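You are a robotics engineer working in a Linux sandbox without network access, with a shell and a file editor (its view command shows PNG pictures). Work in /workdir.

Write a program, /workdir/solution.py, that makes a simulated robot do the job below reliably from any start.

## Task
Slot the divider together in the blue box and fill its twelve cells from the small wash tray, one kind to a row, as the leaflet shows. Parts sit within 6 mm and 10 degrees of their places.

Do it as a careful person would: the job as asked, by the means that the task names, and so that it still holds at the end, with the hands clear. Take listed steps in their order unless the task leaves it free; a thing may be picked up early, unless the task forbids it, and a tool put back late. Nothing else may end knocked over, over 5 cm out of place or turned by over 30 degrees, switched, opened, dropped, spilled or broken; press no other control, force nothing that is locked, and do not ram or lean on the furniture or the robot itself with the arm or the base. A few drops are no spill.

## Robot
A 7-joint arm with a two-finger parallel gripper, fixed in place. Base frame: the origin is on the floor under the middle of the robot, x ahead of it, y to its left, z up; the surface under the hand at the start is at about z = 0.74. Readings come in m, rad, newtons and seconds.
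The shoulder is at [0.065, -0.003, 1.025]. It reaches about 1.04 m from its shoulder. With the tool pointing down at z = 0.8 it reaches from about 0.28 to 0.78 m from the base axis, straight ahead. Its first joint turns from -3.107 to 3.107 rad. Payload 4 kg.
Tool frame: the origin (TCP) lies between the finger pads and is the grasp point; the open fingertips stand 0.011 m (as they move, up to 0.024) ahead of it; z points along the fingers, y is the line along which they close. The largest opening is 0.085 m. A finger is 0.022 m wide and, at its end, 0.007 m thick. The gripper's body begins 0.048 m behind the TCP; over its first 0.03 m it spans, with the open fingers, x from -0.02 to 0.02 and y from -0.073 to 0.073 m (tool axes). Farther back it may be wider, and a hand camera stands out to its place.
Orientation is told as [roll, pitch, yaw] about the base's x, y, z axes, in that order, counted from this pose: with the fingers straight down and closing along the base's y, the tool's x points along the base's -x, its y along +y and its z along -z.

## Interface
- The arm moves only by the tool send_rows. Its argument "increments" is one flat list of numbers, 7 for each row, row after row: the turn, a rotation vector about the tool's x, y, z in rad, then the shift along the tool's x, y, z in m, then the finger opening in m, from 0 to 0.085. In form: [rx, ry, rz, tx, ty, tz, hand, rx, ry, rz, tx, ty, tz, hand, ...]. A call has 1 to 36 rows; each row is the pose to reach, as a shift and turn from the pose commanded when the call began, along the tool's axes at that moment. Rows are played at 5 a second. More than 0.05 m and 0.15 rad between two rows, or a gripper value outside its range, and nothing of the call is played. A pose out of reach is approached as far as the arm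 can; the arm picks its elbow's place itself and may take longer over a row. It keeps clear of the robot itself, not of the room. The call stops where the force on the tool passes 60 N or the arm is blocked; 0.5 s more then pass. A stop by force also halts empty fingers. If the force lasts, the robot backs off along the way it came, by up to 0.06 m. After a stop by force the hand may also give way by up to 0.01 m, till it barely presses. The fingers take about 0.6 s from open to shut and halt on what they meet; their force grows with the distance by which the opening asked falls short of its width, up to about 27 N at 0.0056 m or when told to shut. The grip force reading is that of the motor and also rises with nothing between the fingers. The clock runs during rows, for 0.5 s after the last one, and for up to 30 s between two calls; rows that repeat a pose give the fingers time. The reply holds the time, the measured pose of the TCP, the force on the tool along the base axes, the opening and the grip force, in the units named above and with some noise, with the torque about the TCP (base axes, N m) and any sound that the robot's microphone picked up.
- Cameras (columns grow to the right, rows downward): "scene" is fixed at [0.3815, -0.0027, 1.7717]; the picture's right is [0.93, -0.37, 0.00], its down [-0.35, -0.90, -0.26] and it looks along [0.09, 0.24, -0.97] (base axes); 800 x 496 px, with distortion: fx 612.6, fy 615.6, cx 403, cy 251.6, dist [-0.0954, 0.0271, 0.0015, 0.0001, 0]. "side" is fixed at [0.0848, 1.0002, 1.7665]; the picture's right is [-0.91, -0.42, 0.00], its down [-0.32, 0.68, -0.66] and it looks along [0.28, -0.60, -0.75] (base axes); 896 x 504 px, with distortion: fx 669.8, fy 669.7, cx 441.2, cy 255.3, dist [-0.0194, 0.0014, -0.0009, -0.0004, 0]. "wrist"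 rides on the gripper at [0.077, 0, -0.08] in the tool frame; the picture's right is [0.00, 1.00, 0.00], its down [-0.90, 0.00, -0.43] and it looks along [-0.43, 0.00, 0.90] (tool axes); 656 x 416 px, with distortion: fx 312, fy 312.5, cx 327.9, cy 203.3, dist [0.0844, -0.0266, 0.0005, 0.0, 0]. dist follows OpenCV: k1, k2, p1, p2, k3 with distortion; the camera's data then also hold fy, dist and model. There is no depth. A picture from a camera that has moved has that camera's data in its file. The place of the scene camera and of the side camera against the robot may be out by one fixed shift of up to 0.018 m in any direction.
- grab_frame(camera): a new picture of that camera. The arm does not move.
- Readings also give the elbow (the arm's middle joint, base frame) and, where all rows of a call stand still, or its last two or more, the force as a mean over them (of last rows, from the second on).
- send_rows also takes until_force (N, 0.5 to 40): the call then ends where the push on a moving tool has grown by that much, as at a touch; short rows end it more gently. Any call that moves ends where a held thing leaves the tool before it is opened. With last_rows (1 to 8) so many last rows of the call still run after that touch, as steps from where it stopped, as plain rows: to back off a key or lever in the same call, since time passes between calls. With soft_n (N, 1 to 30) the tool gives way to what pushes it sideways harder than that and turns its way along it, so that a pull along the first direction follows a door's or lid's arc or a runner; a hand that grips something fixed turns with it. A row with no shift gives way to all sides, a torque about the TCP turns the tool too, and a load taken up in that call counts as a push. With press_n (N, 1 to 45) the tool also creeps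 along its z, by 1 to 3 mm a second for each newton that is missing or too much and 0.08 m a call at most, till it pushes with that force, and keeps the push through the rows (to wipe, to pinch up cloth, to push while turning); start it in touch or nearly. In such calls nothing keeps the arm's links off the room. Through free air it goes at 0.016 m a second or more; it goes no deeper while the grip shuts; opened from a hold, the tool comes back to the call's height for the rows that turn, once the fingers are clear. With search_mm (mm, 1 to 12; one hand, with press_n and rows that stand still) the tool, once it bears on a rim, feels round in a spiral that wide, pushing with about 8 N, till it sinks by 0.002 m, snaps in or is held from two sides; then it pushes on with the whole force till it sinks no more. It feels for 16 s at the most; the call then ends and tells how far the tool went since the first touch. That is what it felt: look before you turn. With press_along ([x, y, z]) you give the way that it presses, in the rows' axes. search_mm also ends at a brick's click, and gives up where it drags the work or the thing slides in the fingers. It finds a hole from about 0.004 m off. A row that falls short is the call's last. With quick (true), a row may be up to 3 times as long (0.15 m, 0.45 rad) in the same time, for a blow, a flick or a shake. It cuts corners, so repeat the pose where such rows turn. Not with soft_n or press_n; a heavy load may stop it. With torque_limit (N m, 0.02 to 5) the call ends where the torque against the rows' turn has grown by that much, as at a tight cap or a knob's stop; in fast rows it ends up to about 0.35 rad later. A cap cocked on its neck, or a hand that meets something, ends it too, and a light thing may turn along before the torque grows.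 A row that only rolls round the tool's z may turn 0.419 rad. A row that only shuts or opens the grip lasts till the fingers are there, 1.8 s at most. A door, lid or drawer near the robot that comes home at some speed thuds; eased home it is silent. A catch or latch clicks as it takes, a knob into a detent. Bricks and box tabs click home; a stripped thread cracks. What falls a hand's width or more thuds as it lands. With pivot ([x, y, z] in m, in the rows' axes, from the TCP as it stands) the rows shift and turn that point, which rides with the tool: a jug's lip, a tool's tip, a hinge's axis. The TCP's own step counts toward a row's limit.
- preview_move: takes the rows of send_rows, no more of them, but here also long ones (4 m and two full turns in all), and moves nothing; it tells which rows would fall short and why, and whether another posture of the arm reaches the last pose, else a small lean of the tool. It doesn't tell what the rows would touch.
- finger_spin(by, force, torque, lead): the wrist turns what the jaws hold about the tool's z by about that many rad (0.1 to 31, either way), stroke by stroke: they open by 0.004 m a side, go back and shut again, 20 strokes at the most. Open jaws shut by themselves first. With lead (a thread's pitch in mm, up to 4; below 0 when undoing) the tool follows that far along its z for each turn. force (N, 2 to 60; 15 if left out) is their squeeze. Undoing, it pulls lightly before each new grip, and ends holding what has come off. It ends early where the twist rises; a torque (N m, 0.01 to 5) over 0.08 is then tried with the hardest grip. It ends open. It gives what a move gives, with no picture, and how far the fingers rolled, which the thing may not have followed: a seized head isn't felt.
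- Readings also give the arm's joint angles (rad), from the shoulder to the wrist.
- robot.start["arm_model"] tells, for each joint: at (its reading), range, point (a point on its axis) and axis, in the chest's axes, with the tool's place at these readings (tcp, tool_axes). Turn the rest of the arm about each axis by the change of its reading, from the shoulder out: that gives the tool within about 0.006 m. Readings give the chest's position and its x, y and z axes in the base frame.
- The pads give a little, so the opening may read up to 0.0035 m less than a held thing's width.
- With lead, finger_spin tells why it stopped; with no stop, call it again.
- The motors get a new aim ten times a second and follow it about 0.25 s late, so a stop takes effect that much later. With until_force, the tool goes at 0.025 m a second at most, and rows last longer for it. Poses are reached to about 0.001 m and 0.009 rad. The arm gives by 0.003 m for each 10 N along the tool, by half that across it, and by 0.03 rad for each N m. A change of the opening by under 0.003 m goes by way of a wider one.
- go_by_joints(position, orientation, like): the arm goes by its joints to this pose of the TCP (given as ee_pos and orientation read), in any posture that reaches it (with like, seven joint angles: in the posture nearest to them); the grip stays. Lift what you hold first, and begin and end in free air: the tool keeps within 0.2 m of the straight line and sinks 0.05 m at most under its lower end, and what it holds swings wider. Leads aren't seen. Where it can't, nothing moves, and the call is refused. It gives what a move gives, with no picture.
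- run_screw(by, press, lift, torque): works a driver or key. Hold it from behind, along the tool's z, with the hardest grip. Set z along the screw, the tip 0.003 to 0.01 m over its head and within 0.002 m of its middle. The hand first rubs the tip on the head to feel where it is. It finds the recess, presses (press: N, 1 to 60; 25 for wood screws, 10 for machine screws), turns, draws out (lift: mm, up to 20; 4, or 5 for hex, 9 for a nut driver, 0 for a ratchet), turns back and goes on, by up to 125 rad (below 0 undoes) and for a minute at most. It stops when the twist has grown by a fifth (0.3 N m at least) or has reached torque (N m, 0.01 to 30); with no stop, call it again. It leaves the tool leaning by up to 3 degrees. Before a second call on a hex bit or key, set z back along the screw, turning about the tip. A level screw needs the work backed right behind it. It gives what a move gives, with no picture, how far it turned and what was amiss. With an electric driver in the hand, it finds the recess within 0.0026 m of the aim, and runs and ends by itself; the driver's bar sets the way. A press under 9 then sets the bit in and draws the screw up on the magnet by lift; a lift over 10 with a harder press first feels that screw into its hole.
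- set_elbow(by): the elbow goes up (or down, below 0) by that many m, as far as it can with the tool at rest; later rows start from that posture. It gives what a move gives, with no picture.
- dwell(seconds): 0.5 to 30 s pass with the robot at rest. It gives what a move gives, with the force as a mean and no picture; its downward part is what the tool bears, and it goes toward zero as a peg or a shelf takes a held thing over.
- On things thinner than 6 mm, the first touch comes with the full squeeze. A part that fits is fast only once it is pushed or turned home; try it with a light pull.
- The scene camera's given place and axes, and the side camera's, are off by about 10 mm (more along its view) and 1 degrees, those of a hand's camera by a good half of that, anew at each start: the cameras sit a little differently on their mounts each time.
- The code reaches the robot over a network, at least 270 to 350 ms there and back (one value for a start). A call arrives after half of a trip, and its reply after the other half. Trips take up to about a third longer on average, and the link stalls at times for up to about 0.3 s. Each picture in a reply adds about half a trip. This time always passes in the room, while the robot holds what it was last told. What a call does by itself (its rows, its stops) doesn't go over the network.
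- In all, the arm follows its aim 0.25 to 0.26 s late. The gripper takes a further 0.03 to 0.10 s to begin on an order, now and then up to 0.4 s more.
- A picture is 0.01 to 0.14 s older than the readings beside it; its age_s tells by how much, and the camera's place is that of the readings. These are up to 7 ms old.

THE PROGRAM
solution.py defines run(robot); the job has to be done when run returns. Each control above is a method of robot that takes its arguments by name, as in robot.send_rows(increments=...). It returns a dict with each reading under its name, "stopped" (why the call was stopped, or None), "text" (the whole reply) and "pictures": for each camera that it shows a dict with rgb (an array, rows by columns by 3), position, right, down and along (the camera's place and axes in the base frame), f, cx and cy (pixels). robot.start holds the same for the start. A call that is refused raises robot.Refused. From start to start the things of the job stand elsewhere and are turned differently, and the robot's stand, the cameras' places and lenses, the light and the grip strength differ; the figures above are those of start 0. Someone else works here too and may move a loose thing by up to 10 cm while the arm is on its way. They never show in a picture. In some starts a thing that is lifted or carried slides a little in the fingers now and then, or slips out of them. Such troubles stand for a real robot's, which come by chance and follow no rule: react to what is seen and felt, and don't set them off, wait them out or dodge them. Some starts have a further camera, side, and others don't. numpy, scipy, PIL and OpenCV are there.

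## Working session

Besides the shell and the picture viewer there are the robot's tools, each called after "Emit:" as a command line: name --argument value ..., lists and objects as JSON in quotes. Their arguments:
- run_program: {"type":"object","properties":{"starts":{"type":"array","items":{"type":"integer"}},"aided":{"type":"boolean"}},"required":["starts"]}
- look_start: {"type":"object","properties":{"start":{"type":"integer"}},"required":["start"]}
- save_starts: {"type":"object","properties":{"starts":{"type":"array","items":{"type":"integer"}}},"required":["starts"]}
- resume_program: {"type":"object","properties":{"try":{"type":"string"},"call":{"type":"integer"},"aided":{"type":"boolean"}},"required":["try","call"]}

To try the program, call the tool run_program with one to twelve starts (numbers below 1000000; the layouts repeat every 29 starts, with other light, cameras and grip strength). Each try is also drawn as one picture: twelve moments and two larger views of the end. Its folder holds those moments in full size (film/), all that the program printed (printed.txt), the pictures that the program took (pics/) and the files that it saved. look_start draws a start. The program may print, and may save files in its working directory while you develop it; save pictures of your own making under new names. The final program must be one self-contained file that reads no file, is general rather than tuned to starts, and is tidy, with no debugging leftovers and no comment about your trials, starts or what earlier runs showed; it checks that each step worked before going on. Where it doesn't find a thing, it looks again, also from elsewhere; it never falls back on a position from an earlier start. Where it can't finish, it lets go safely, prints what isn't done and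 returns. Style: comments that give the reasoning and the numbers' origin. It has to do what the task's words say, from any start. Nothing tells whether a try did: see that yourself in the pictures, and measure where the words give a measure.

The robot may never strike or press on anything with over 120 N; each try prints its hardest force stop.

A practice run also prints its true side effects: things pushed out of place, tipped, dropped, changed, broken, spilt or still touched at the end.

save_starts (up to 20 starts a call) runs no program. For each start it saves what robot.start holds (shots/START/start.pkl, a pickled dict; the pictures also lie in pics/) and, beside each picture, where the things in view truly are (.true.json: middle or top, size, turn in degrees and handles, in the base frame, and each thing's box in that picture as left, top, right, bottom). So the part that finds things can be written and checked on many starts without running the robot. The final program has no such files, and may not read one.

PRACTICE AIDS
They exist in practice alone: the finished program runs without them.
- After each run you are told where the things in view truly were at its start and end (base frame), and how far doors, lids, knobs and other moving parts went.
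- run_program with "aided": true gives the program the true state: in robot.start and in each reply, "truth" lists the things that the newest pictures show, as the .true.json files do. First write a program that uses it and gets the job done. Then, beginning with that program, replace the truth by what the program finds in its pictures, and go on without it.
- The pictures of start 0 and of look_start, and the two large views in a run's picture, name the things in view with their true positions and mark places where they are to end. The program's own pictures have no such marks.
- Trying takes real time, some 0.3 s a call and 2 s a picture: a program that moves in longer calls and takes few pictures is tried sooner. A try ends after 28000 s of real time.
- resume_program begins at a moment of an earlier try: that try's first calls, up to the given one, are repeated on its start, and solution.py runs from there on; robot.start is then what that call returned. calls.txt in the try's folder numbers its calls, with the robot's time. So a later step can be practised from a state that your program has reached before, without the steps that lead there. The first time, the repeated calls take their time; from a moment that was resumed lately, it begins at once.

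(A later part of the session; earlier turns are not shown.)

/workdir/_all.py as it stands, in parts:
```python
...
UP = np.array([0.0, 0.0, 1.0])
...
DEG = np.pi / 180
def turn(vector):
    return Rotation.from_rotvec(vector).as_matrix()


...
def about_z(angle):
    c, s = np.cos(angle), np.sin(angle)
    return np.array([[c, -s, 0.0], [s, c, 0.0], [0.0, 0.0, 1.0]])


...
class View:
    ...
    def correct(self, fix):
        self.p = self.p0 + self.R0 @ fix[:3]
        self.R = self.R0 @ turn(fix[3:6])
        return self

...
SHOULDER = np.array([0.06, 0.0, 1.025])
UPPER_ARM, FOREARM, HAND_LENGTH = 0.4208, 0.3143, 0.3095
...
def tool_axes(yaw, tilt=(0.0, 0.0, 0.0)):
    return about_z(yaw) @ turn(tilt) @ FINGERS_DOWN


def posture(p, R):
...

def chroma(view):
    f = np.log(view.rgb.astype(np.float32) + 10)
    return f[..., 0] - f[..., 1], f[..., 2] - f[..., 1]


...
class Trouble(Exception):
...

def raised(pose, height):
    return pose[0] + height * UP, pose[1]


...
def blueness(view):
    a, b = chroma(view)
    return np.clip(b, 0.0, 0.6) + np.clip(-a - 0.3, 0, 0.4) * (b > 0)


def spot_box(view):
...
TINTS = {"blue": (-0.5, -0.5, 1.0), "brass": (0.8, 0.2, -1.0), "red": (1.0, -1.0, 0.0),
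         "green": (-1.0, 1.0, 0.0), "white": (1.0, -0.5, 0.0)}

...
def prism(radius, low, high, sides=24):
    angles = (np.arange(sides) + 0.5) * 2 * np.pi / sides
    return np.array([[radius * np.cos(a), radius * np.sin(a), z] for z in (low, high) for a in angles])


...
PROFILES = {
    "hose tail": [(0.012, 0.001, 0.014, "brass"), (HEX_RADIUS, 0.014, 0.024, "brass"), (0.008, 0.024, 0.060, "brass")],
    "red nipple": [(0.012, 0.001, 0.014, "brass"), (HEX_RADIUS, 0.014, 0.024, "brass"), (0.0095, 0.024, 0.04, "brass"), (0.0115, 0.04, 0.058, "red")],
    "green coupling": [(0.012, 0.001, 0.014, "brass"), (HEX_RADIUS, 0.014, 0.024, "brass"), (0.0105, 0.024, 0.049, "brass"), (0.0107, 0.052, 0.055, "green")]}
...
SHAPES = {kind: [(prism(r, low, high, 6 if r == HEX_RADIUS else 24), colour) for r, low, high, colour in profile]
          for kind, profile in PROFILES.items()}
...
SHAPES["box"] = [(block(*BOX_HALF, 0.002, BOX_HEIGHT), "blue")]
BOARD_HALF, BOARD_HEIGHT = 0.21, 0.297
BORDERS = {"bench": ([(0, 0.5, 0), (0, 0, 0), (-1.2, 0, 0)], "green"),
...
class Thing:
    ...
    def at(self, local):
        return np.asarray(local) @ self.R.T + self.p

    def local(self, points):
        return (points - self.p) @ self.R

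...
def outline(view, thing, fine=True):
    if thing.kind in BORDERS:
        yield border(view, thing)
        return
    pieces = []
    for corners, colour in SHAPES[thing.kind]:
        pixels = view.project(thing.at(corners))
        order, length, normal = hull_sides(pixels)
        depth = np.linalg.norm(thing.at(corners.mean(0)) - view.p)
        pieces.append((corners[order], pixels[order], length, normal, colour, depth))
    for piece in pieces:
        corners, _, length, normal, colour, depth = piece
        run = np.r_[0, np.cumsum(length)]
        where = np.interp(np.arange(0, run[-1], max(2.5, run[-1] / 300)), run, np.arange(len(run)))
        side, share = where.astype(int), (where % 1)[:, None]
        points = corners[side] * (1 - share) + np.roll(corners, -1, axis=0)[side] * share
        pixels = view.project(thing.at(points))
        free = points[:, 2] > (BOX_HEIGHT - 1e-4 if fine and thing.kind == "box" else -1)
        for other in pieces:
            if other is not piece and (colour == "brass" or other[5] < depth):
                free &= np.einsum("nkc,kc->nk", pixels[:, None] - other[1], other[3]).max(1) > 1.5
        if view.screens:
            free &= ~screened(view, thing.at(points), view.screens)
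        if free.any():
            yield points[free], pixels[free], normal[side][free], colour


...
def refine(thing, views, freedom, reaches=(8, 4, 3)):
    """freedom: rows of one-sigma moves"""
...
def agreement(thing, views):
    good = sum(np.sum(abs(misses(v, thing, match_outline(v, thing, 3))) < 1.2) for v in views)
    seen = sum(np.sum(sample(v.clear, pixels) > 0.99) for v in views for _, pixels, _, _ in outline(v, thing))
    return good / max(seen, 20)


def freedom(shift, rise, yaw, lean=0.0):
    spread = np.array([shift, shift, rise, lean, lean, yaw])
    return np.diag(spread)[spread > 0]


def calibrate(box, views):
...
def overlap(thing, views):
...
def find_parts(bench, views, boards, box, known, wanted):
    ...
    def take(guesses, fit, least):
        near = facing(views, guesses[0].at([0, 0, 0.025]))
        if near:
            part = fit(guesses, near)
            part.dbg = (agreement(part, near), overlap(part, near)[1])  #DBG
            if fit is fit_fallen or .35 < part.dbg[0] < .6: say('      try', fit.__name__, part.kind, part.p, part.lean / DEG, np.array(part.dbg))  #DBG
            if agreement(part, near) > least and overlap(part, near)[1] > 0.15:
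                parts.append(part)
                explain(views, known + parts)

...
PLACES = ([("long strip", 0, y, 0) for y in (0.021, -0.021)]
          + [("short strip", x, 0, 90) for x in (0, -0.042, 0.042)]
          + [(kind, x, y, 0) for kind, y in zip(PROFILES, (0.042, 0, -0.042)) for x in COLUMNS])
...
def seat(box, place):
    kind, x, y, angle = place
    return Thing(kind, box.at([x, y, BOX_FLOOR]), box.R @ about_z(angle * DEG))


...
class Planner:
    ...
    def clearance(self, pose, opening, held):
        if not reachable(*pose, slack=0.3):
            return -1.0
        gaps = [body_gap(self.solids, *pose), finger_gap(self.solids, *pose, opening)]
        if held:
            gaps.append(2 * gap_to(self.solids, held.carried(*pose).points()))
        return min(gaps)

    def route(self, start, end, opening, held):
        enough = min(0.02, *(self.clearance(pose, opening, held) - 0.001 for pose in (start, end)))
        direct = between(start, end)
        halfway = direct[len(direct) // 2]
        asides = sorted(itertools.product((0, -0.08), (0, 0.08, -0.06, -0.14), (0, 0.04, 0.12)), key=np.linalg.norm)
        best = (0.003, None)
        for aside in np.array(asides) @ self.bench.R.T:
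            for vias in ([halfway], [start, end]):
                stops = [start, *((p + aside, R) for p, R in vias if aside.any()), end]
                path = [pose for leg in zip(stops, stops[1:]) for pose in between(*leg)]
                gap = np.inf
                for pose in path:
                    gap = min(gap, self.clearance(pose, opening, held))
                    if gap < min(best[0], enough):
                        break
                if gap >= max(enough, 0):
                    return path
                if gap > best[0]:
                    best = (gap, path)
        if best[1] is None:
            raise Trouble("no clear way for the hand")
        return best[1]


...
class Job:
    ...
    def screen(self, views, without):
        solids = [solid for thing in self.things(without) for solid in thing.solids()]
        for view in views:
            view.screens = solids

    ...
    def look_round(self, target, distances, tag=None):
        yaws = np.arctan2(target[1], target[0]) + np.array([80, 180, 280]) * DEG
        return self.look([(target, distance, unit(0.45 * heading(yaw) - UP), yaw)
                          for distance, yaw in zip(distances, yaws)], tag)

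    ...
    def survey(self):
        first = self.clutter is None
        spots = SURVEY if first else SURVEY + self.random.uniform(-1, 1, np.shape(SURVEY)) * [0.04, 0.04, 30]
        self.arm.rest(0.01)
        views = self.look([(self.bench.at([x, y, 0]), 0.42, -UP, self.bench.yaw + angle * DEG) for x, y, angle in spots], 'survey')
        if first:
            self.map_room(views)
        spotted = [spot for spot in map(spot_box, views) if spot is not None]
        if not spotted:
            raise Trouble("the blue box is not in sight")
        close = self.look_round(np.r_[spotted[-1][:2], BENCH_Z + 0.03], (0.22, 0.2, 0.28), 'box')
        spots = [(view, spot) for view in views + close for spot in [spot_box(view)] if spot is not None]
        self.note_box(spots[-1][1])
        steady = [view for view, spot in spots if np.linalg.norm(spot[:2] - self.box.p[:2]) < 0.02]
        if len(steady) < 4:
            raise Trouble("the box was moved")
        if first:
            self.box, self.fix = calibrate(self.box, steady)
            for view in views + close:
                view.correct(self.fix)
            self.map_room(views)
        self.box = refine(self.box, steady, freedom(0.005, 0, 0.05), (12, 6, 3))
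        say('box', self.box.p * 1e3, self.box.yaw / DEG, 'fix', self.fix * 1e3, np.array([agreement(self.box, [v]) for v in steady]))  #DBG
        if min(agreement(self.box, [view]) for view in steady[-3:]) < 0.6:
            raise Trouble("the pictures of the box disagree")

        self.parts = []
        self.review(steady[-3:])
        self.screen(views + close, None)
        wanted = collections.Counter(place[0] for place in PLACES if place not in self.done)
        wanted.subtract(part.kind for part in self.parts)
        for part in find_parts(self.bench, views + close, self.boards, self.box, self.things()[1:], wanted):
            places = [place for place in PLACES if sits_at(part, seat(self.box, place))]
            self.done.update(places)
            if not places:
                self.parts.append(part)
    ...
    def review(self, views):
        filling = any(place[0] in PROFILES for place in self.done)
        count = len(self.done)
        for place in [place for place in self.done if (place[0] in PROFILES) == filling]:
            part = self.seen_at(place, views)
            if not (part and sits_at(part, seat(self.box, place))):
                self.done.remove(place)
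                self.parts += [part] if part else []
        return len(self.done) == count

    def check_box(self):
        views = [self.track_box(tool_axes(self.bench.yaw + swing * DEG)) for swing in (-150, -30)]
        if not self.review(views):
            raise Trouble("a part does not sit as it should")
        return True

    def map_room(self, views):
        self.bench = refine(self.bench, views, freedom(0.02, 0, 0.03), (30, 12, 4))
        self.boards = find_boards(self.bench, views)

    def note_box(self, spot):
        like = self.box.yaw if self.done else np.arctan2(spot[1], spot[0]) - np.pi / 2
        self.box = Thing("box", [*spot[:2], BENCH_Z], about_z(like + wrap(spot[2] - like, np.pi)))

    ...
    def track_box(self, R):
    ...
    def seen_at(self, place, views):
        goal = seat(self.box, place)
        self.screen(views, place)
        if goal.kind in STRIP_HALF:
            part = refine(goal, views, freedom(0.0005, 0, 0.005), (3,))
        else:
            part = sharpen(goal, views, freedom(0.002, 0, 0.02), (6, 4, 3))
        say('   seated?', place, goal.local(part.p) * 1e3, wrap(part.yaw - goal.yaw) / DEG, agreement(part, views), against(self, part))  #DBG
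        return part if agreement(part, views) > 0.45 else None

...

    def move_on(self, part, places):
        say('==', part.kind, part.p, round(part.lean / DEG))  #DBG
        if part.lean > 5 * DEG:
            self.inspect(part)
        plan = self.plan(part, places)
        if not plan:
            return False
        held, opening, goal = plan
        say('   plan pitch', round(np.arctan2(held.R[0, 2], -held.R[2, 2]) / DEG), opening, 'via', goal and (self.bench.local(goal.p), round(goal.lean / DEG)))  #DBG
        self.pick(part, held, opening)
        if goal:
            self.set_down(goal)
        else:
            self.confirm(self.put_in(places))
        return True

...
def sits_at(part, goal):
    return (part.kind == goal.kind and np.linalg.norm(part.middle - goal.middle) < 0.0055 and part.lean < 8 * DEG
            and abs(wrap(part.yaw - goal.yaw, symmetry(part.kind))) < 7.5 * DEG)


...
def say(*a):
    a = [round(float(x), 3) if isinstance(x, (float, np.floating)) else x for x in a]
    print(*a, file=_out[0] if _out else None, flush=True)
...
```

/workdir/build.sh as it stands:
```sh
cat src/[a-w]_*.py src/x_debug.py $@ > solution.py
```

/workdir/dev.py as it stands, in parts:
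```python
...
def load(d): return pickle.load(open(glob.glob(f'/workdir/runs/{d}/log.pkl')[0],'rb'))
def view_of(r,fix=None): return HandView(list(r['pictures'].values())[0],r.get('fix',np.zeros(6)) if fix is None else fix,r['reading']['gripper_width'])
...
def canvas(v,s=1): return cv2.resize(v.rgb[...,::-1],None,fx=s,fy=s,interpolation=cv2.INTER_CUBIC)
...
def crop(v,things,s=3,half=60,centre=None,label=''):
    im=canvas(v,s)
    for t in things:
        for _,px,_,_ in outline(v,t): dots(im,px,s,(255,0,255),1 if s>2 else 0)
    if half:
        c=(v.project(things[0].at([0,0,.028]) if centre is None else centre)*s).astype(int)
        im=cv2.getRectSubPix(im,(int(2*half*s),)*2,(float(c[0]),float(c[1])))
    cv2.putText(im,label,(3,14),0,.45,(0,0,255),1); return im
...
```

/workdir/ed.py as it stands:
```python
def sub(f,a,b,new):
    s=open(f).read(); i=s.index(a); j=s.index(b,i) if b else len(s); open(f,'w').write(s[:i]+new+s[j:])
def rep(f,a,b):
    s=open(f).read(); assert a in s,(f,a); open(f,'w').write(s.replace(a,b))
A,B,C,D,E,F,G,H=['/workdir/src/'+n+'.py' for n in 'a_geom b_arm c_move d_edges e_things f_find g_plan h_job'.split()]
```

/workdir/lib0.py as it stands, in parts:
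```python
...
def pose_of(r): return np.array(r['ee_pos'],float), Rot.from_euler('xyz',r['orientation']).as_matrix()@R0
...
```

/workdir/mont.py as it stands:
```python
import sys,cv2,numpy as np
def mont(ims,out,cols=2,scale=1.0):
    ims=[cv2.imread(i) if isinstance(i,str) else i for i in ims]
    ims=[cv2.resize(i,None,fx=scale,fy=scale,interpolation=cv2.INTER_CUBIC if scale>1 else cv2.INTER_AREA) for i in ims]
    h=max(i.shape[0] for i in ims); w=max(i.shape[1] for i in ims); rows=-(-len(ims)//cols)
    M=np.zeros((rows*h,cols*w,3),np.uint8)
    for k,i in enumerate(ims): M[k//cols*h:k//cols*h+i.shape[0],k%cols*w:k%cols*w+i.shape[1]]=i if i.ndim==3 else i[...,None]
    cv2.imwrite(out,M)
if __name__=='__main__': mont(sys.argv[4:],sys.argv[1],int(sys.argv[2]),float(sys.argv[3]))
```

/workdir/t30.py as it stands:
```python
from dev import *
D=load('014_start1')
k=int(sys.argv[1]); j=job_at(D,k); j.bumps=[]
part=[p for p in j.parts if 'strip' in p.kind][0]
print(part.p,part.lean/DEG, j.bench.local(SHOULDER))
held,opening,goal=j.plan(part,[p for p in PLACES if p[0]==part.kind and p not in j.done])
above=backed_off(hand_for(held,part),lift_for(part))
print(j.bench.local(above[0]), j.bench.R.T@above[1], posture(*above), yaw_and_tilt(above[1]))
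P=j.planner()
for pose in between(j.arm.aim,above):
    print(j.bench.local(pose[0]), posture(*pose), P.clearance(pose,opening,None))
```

```bash
cd /workdir && for s in 2 4 6 7 17; do grep "seated" runs/014_start$s/out.txt | tail -12 | sed -E "s/.*\('(.).*\) \[(.*)\] (\S+) (\S+) T(\[.*\] (\S+)|\?).*/\1 \3 \4 \6 |/" | tr '\n' ' '; echo; echo; done; cat > t31.py <<'E'
from dev import *
D=load('014_start4')
ims=[]
for k in range(86,99):
    v=view_of(D['log'][k]); s=spot_box(v); print(k,D['log'][k]['tag'],s)
    if k in (86,89,96,97,98,91):
        ims.append(canvas(v)); 
        ims[-1][blueness(v)*v.clear>.4]=(255,0,255)
mont(ims,'/tmp/m.png',2,1)
E
python t31.py
```

```text
h -0.045 0.712 0.3 | r -0.067 0.761 -0.7 | g 4.639 0.725  | r 4.732 0.763 0.1 | g 0.782 0.657  | h 2.478 0.698 0.8 | r 2.467 0.689 1.8 | g 0.314 0.684 0.7 | g 0.408 0.793 0.8 | h -0.479 0.707 -1.1 | h -3.54 0.778 -2.2 | r 3.155 0.685 2.5 | 

r 0.348 0.773 -0.8 | g -0.132 0.819  | g 0.637 0.95 -0.5 | h -0.103 0.802 -0.2 | r 0.392 0.673 1.3 | g -1.553 0.864  | g -6.572 0.926 -2.7 | h -0.064 0.811 -0.2 | r 0.001 0.862 -0.1 | r 0.601 0.667 0.5 | h 0.432 0.616 0.3 | h -1.094 0.51 -1.2 | 

h -2.038 0.694 -1.1 | r -3.675 0.762 -0.7 | r 0.243 0.704 0.2 | g 0.92 0.776  | h 1.617 0.637 1.6 | h 0.013 0.905 -0.0 | r -0.038 0.679 0.9 | g -0.211 0.714 0.7 | r 0.955 0.843 -0.1 | h -1.457 0.757 -0.5 | g 0.303 0.717 0.2 | g -1.756 0.736  | 

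h -1.257 0.805 0.2 | h 0.589 0.768 0.0 | g -4.234 0.684 -0.8 | h 1.14 0.893 -0.4 | h -2.325 0.921 0.1 | r -0.89 0.707 -0.4 | r -0.506 0.762 -0.1 | r -1.949 0.679 -0.5 | g 0.311 0.853 0.8 | g 1.495 0.696  | r 0.085 0.784 0.5 | g -0.049 0.887  | 

r -1.393 0.571 -0.8 | g -0.64 0.847 -1.1 | g 1.085 0.904  | r 2.913 0.782 0.5 | h -0.137 0.828 -0.6 | h 1.558 0.861 0.1 | r 3.08 0.706 0.6 | h 0.054 0.84 -0.4 | h 0.456 0.824 -1.0 | r -2.445 0.776 -1.9 | g -0.41 0.818  | g 5.021 0.824 1.6 | 

86 survey [0.42 0.49 0.83]
87 survey None
88 survey None
89 survey [0.42 0.5  0.83]
90 survey None
91 survey None
92 survey None
93 survey None
94 survey None
95 survey None
96 box None
97 box [0.43 0.49 0.83]
98 box None
```

View /tmp/m.png

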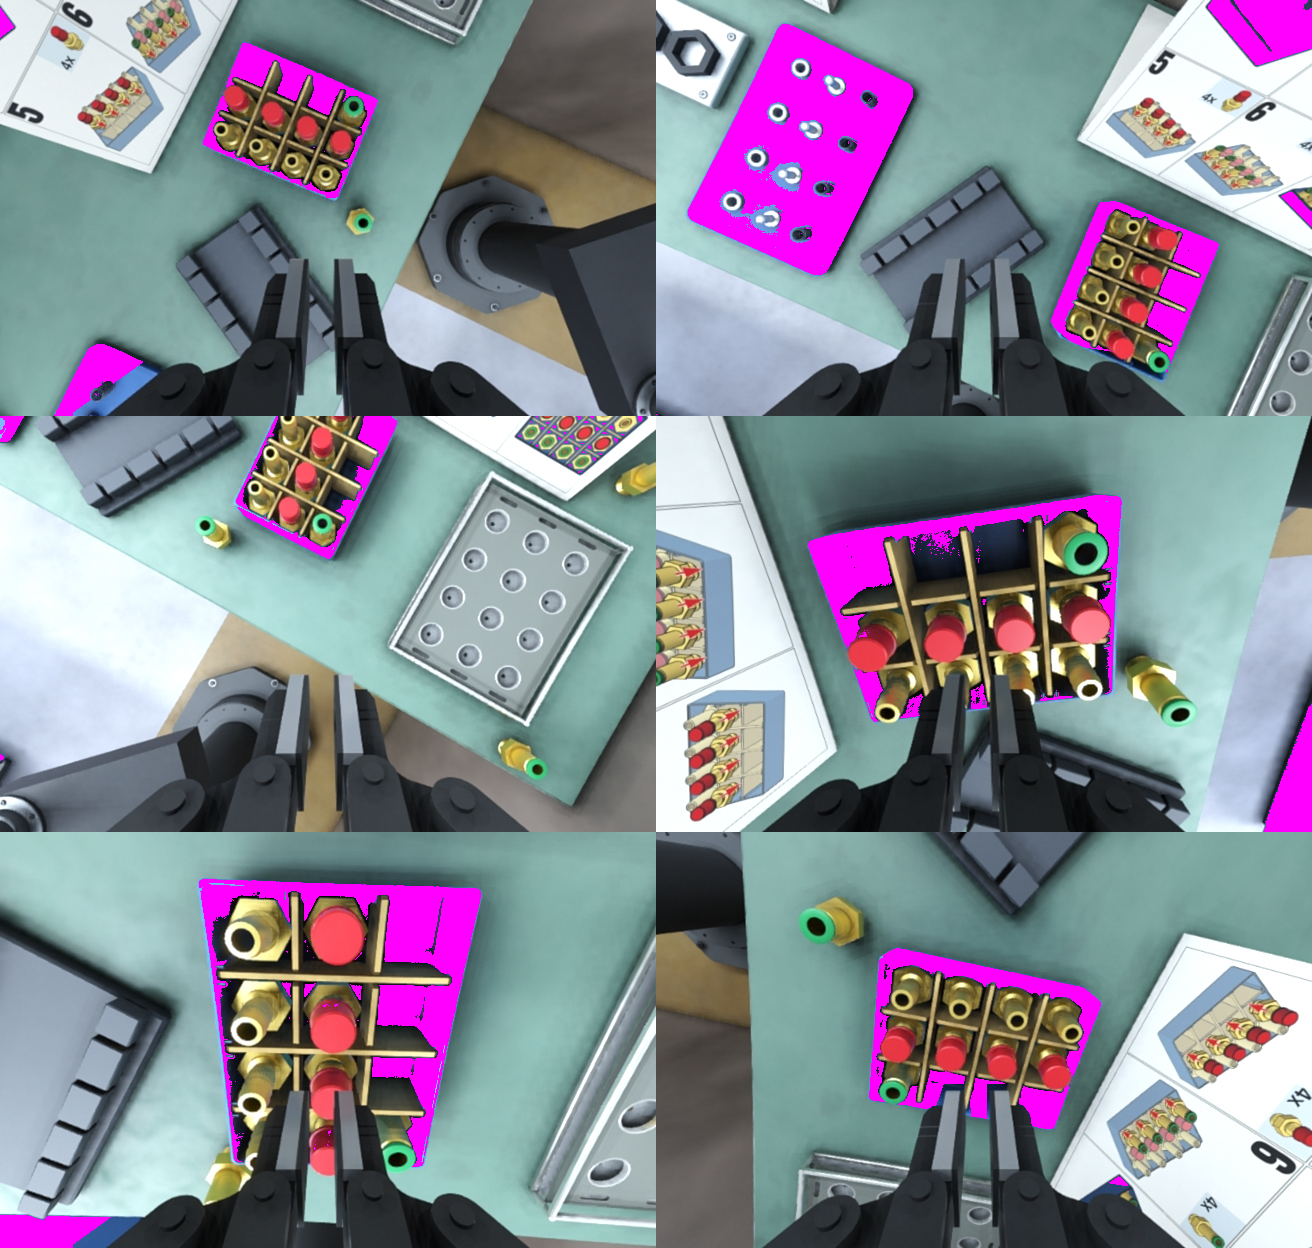

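```bash
cd /workdir && cat > t32.py <<'E'
from dev import *
import dev
dev.say=lambda *a:None
R=collections.defaultdict(list)
for d in ('014_start2','014_start4','014_start17','014_start1'):
    D=load(d); L=D['log']
    for k,r in enumerate(L):
        if r['tag']=='done' and k%2==0 or (r['tag']=='box' and L[k-2]['tag']=='box' and r['done']):
            j=Job.__new__(Job); j.box=Thing(*r['box']); j.parts=[]; j.done=set(r['done'])
            V=[view_of(r)] if r['tag']=='done' else [view_of(x) for x in L[k-2:k+1]]
            j.box=refine(j.box,V,freedom(.003,0,.02),(7,4,3))
            for p in PLACES:
                if (p[0] in PROFILES)!=(len(j.done)>5): continue
                if p in j.done and len(V)==1: continue
                g=seat(j.box,p); j.screen(V,p)
                f=refine(g,V,freedom(0.0005, 0, 0.005), (3,)) if 'strip' in p[0] else refine(g,V,freedom(0.002, 0, 0.02), (6, 4, 3))
                R[p[0],len(V),p in j.done].append(agreement(f,V))
for k in sorted(R): print(k,len(R[k]),np.percentile(R[k],[0,10,50,90,100]))
E
python t32.py
```

```text
('green coupling', 1, False) 60 [0.   0.   0.06 0.14 0.19]
('green coupling', 3, False) 21 [0.   0.02 0.05 0.13 0.15]
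('green coupling', 3, True) 3 [0.54 0.57 0.71 0.72 0.73]
('hose tail', 1, False) 7 [0.04 0.05 0.13 0.22 0.27]
('hose tail', 3, False) 2 [0.04 0.04 0.06 0.07 0.07]
('hose tail', 3, True) 22 [0.32 0.48 0.59 0.71 0.74]
('long strip', 1, False) 4 [0.06 0.06 0.07 0.09 0.09]
('long strip', 3, True) 22 [0.53 0.55 0.61 0.67 0.73]
('red nipple', 1, False) 32 [0.   0.   0.01 0.11 0.11]
('red nipple', 3, False) 5 [0.03 0.03 0.07 0.09 0.1 ]
('red nipple', 3, True) 19 [0.53 0.6  0.69 0.76 0.78]
('short strip', 1, False) 36 [0.05 0.07 0.1  0.15 0.17]
('short strip', 3, False) 14 [0.03 0.05 0.07 0.08 0.08]
('short strip', 3, True) 19 [0.49 0.51 0.65 0.7  0.73]
```

```bash
cd /workdir && cat > t33.py <<'E'
from dev import *
ims=[]
for d in ('014_start2','014_start4','014_start17'):
    D=load(d); L=D['log']
    for k,r in enumerate(L):
        if (r['tag']=='box' and L[k-2]['tag']=='box' and r['done']) or (d=='014_start4' and k==38):
            j=Job.__new__(Job); j.box=Thing(*r['box']); j.parts=[]; j.done=set(r['done'])
            V=[view_of(r)] if r['tag']=='done' else [view_of(x) for x in L[k-2:k+1]]
            j.box=refine(j.box,V,freedom(.003,0,.02),(7,4,3))
            for p in j.done:
                if p[0]!='hose tail': continue
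                g=seat(j.box,p); j.screen(V,p)
                f=refine(g,V,freedom(0.002, 0, 0.02), (6, 4, 3))
                if agreement(f,V)<.5:
                    print(d,k,p,g.local(f.p)*1e3,[agreement(f,[v]) for v in V])
                    ims+=[crop(v,[f],3,50,label=f'{k}') for v in V]
mont(ims,'/tmp/m.png',4,1)
E
python t33.py
```

```text
014_start2 69 ('hose tail', -0.063, 0.042, 0) [-0.64 -0.69  0.  ] [np.float64(0.0), np.float64(0.25), np.float64(0.41304347826086957)]
014_start4 38 ('hose tail', -0.063, 0.042, 0) [-1.73  1.75  0.  ] [np.float64(0.46511627906976744)]
014_start4 38 ('hose tail', -0.021, 0.042, 0) [2.99 2.46 0.  ] [np.float64(0.34285714285714286)]
014_start4 111 ('hose tail', 0.021, 0.042, 0) [-0.36  0.45  0.  ] [np.float64(0.21739130434782608), np.float64(0.43333333333333335), np.float64(0.7209302325581395)]
014_start17 73 ('hose tail', -0.021, 0.042, 0) [-0.4   1.17  0.  ] [np.float64(0.45), np.float64(0.22972972972972974), np.float64(0.8780487804878049)]
014_start17 73 ('hose tail', -0.063, 0.042, 0) [0.73 0.74 0.  ] [np.float64(0.4), np.float64(0.3088235294117647), np.float64(0.6326530612244898)]
```

View /tmp/m.png

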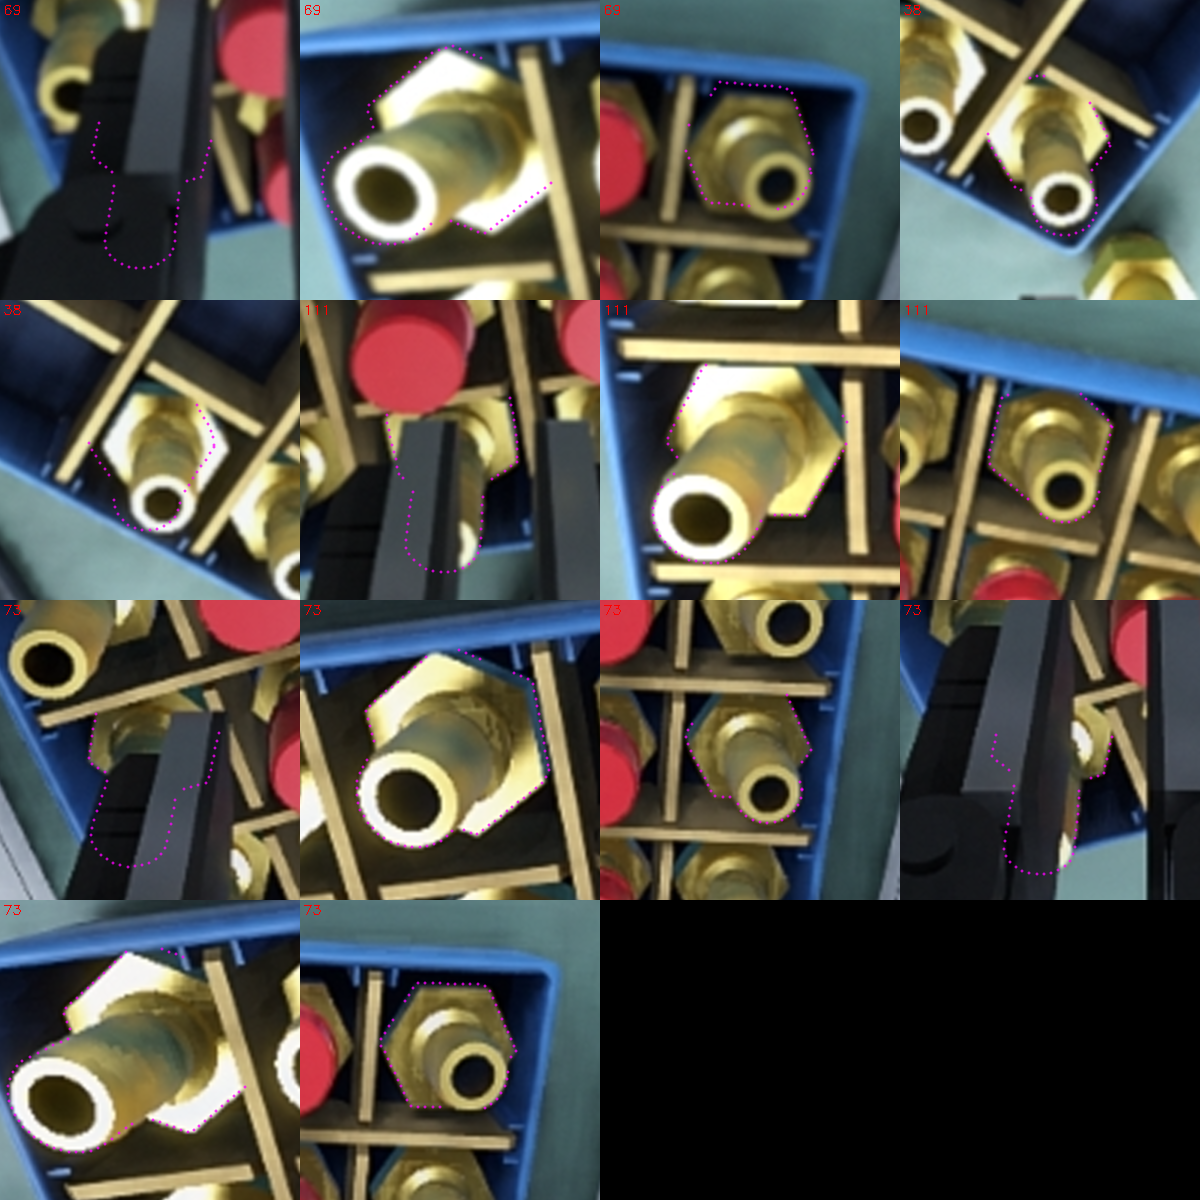

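```bash
cd /workdir && cat > e1.py <<'E'
from ed import *
rep(E,'''"white": (1.0, -0.5, 0.0)}''','''"white": (1.0, -0.5, 0.0), "dark": (-0.4, -0.4, 0.0)}''')
rep(E,'''BOARD_HALF, BOARD_HEIGHT = 0.21''','''BORES = {"hose tail": [(prism(0.005, 0.0599, 0.06), "dark")]}
BOARD_HALF, BOARD_HEIGHT = 0.21''')
rep(E,'''    for corners, colour in SHAPES[thing.kind]:
        pixels''','''    for corners, colour in SHAPES[thing.kind] + BORES.get(thing.kind, []):
        pixels''')
rep(B,'''def chroma(view):''','''def pose_of(q):
    upper, fore = (about_z(q[0]) @ turn([0, bend, 0]) for bend in (q[1], q[1] + q[3]))
    R = fore @ about_z(-q[4]) @ turn([0, q[5], 0]) @ about_z(np.pi - q[6])
    return SHOULDER + UPPER_ARM * upper[:, 2] + FOREARM * fore[:, 2] + HAND_LENGTH * R[:, 2], R


def chroma(view):''')
rep(C,'''def raised(pose, height):''','''def swing_between(start, end):
    q0, q1 = posture(*start)[0], posture(*end)[0]
    n = int(abs(q1 - q0) @ [0.9, 0.9, 0, 0.6, 0.3, 0.3, 0.3] / 0.04) + 1
    return [pose_of(q) for q in np.linspace(q0, q1, n + 1)[1:-1]] + [end]


def raised(pose, height):''')
sub(G,'''        for aside in np.array(asides)''','''        if best[1] is None:''','''        ways = itertools.product((between, swing_between), np.array(asides) @ self.bench.R.T, ([halfway], [start, end]))
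        for join, aside, vias in ways:
            stops = [start, *((p + aside, R) for p, R in vias if aside.any()), end]
            path = [pose for leg in zip(stops, stops[1:]) for pose in join(*leg)]
            gap = np.inf
            for pose in path:
                gap = min(gap, self.clearance(pose, opening, held))
                if gap < min(best[0], enough):
                    break
            if gap >= max(enough, 0):
                return path
            if gap > best[0]:
                best = (gap, path)
''')
rep(F,'''            if agreement(part, near) > least and overlap(part, near)[1] > 0.15:''','''            new = all(np.linalg.norm(part.middle - other.middle) > 0.012 for other in known + parts)
            if new and agreement(part, near) > least and overlap(part, near)[1] > 0.15:''')
sub(H,'''        spotted = [spot for spot in map''','''        say('box',''','''        spotted = [spot for spot in map(spot_box, views) if spot is not None]
        if spotted:
            self.note_box(spotted[-1])
        elif first:
            raise Trouble("the blue box is not in sight")
        close = self.look_round(self.box.at(0.03 * UP), (0.22, 0.2, 0.28), 'box') if first else self.box_views()
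        if first:
            self.set_camera_right(views + close)
            self.map_room(views)
        self.box = refine(self.box, close, freedom(0.005, 0, 0.05), (6, 3))
''')
rep(H,"for v in steady]))","for v in close]))")
rep(H,"for view in steady[-3:]) < 0.6","for view in close) < 0.6")
rep(H,'''        self.parts = []
        self.review(steady[-3:])''','''        self.parts = []
        self.review(close)''')
sub(H,'''    def check_box(self):''','''    def map_room''','''    def box_views(self):
        return [self.track_box(tool_axes(self.bench.yaw + swing * DEG)) for swing in (-160, -90, -20)]

    def check_box(self):
        if not self.review(self.box_views()):
            raise Trouble("a part does not sit as it should")
        return True

    def set_camera_right(self, views):
        spots = [(view, spot) for view in views for spot in [spot_box(view)] if spot is not None]
        self.note_box(spots[-1][1])
        steady = [view for view, spot in spots if np.linalg.norm(spot[:2] - self.box.p[:2]) < 0.02]
        if len(steady) < 4:
            raise Trouble("the box was moved")
        self.box, self.fix = calibrate(self.box, steady)
        for view in views:
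            view.correct(self.fix)

''')
sub(H,'''        if not (part and sits_at(part, seat(self.box, place))):
            raise Trouble(f"a {place[0]} does not sit''','''    def move_on''','''        if not (part and sits_at(part, seat(self.box, place))):
            self.check_box()

''')
rep(H,"agreement(part, views) > 0.45 else","agreement(part, views) > 0.35 else")
E
python e1.py; python t32.py; cat >> t30.py <<'E'
print(pose_of(posture(*above)[0]),above)
for pose in P.route(j.arm.aim,above,opening,None): print(j.bench.local(pose[0]), posture(*pose), P.clearance(pose,opening,None))
E
python t30.py 98 | tail -n +22 | awk 'NR<7 || NR%12==0'
```

```text
('green coupling', 1, False) 60 [0.   0.   0.06 0.14 0.19]
('green coupling', 3, False) 21 [0.   0.02 0.05 0.13 0.15]
('green coupling', 3, True) 3 [0.54 0.57 0.71 0.72 0.73]
('hose tail', 1, False) 7 [0.03 0.03 0.1  0.17 0.23]
('hose tail', 3, False) 2 [0.09 0.1  0.11 0.12 0.12]
('hose tail', 3, True) 22 [0.44 0.6  0.68 0.75 0.8 ]
('long strip', 1, False) 4 [0.06 0.06 0.07 0.09 0.09]
('long strip', 3, True) 22 [0.53 0.55 0.61 0.67 0.73]
('red nipple', 1, False) 32 [0.   0.   0.01 0.11 0.11]
('red nipple', 3, False) 5 [0.03 0.03 0.07 0.09 0.1 ]
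('red nipple', 3, True) 19 [0.53 0.6  0.69 0.76 0.78]
('short strip', 1, False) 36 [0.05 0.07 0.1  0.15 0.17]
('short strip', 3, False) 14 [0.03 0.05 0.07 0.08 0.08]
('short strip', 3, True) 19 [0.49 0.51 0.65 0.7  0.73]
(array([0.31, 0.26, 0.74]), array([[-1.,  0.,  0.],
       [ 0., -0.,  1.],
       [ 0.,  1.,  0.]])) (array([0.31, 0.26, 0.74]), array([[-1.,  0.,  0.],
       [ 0., -0.,  1.],
       [ 0.,  1.,  0.]]))
[-0.54 -0.01  0.13] (array([ 0.98,  0.55,  0.  ,  1.73, -0.04,  0.89,  1.59]), np.float64(0.4845808516608188)) 0.04
[-0.52 -0.04  0.1 ] (array([ 0.9 ,  0.62,  0.  ,  1.75, -0.13,  0.93,  1.42]), np.float64(0.47820546533586616)) 0.04
[-0.51 -0.1   0.05] (array([ 0.75,  0.76,  0.  ,  1.8 , -0.31,  1.01,  1.07]), np.float64(0.46528053322449964)) 0.04
[-0.52 -0.15  0.03] (array([ 0.59,  0.9 ,  0.  ,  1.84, -0.5 ,  1.09,  0.72]), np.float64(0.45213162189097134)) 0.028284953392800627
[-0.53 -0.17  0.03] (array([ 0.44,  1.04,  0.  ,  1.89, -0.68,  1.16,  0.37]), np.float64(0.43876904654837817)) 0.032032012212704186
[-0.54 -0.16  0.03] (array([ 0.28,  1.18,  0.  ,  1.94, -0.87,  1.24,  0.02]), np.float64(0.4252036741596768)) 0.03525282611560021
[-0.53 -0.14  0.03] (array([ 0.13,  1.32,  0.  ,  1.99, -1.05,  1.32, -0.33]), np.float64(0.41144699696446035)) 0.04
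[-0.5  -0.11  0.02] (array([-0.02,  1.46,  0.  ,  2.03, -1.23,  1.4 , -0.68]), np.float64(0.39751122370454156)) 0.02302205488545042
[-0.45 -0.09  0.  ] (array([-0.18,  1.61,  0.  ,  2.08, -1.42,  1.48, -1.03]), np.float64(0.3834093933667187)) 0.039144637331361365
```

```bash
cd /workdir && sh build.sh; grep -B4 -A1 "slipped" runs/*/out.txt | grep -v "pic\|hold\|box" | sed -E 's/err \[[^z]*z/z/' | cut -c1-170
```

```text
runs/012_start1/out.txt-   play 1 {'until_force': 4.0} t 1008.5 z 0.814 F [ 0.1 -0.2  0.2] w 0.042 
runs/012_start1/out.txt-   play 4  t 1010.5 z 0.815 F [ 0.1 -0.9  0. ] w 0.02 
runs/012_start1/out.txt-   play 3 {'until_force': 12} t 1012.3 z 0.84 F [ 0.4  1.  -1. ] w 0.02 
runs/012_start1/out.txt-   play 4  t 1014.0 z 0.889 F [-0.7  0.   0.1] w 0.0 
runs/012_start1/out.txt:TROUBLE a green coupling slipped from the fingers
runs/012_start1/out.txt-   play 4  t 1015.0 z 0.889 F [ 0.2  0.3 -0.7] w 0.0 stopped in row 1: the held thing left the tool; th
--
runs/013_start17/out.txt-   play 6  t 486.3 z 1.097 F [-0.4 -0.1  0.7] w 0.0 
runs/013_start17/out.txt-   play 6  t 488.9 z 0.938 F [-0.1  1.1  0.2] w 0.0 
runs/013_start17/out.txt:TROUBLE a red nipple slipped from the fingers
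runs/013_start17/out.txt-   play 4  t 491.1 z 0.938 F [-0.2 -0.2  0.9] w 0.0 
--
runs/013_start17/out.txt-   play 1 {'until_force': 4.0} t 720.9 z 0.809 F [-0.5  0.5  0.1] w 0.043 
runs/013_start17/out.txt-   play 4  t 723.0 z 0.809 F [-0.5 -0.2  2. ] w 0.023 
runs/013_start17/out.txt-   play 6 {'until_force': 12} t 725.1 z 0.833 F [-1.   0.9 -0.5] w 0.023 
runs/013_start17/out.txt-   play 4  t 726.8 z 0.89 F [ 0.4 -0.1 -0.2] w 0.0 
runs/013_start17/out.txt:TROUBLE a red nipple slipped from the fingers
runs/013_start17/out.txt-   play 4  t 727.8 z 0.89 F [-0.4  0.   0. ] w 0.0 stopped in row 1: the held thing left the tool; th
--
runs/014_start1/out.txt-   play 1 {'until_force': 4.0} t 207.7 z 0.792 F [0.5 0.5 0.2] w 0.023 
runs/014_start1/out.txt-   play 4  t 209.7 z 0.793 F [ 0.2 -0.2  1.4] w 0.003 
runs/014_start1/out.txt-   play 6 {'until_force': 12} t 211.8 z 0.817 F [0.3 0.4 0. ] w 0.003 
runs/014_start1/out.txt-   play 4  t 213.5 z 0.863 F [ 0.1 -0.3 -0.1] w 0.0 
runs/014_start1/out.txt:TROUBLE a short strip slipped from the fingers
runs/014_start1/out.txt-   play 4  t 214.5 z 0.862 F [ 0.6  0.1 -0.3] w 0.0 stopped in row 1: the held thing left the tool; th
```

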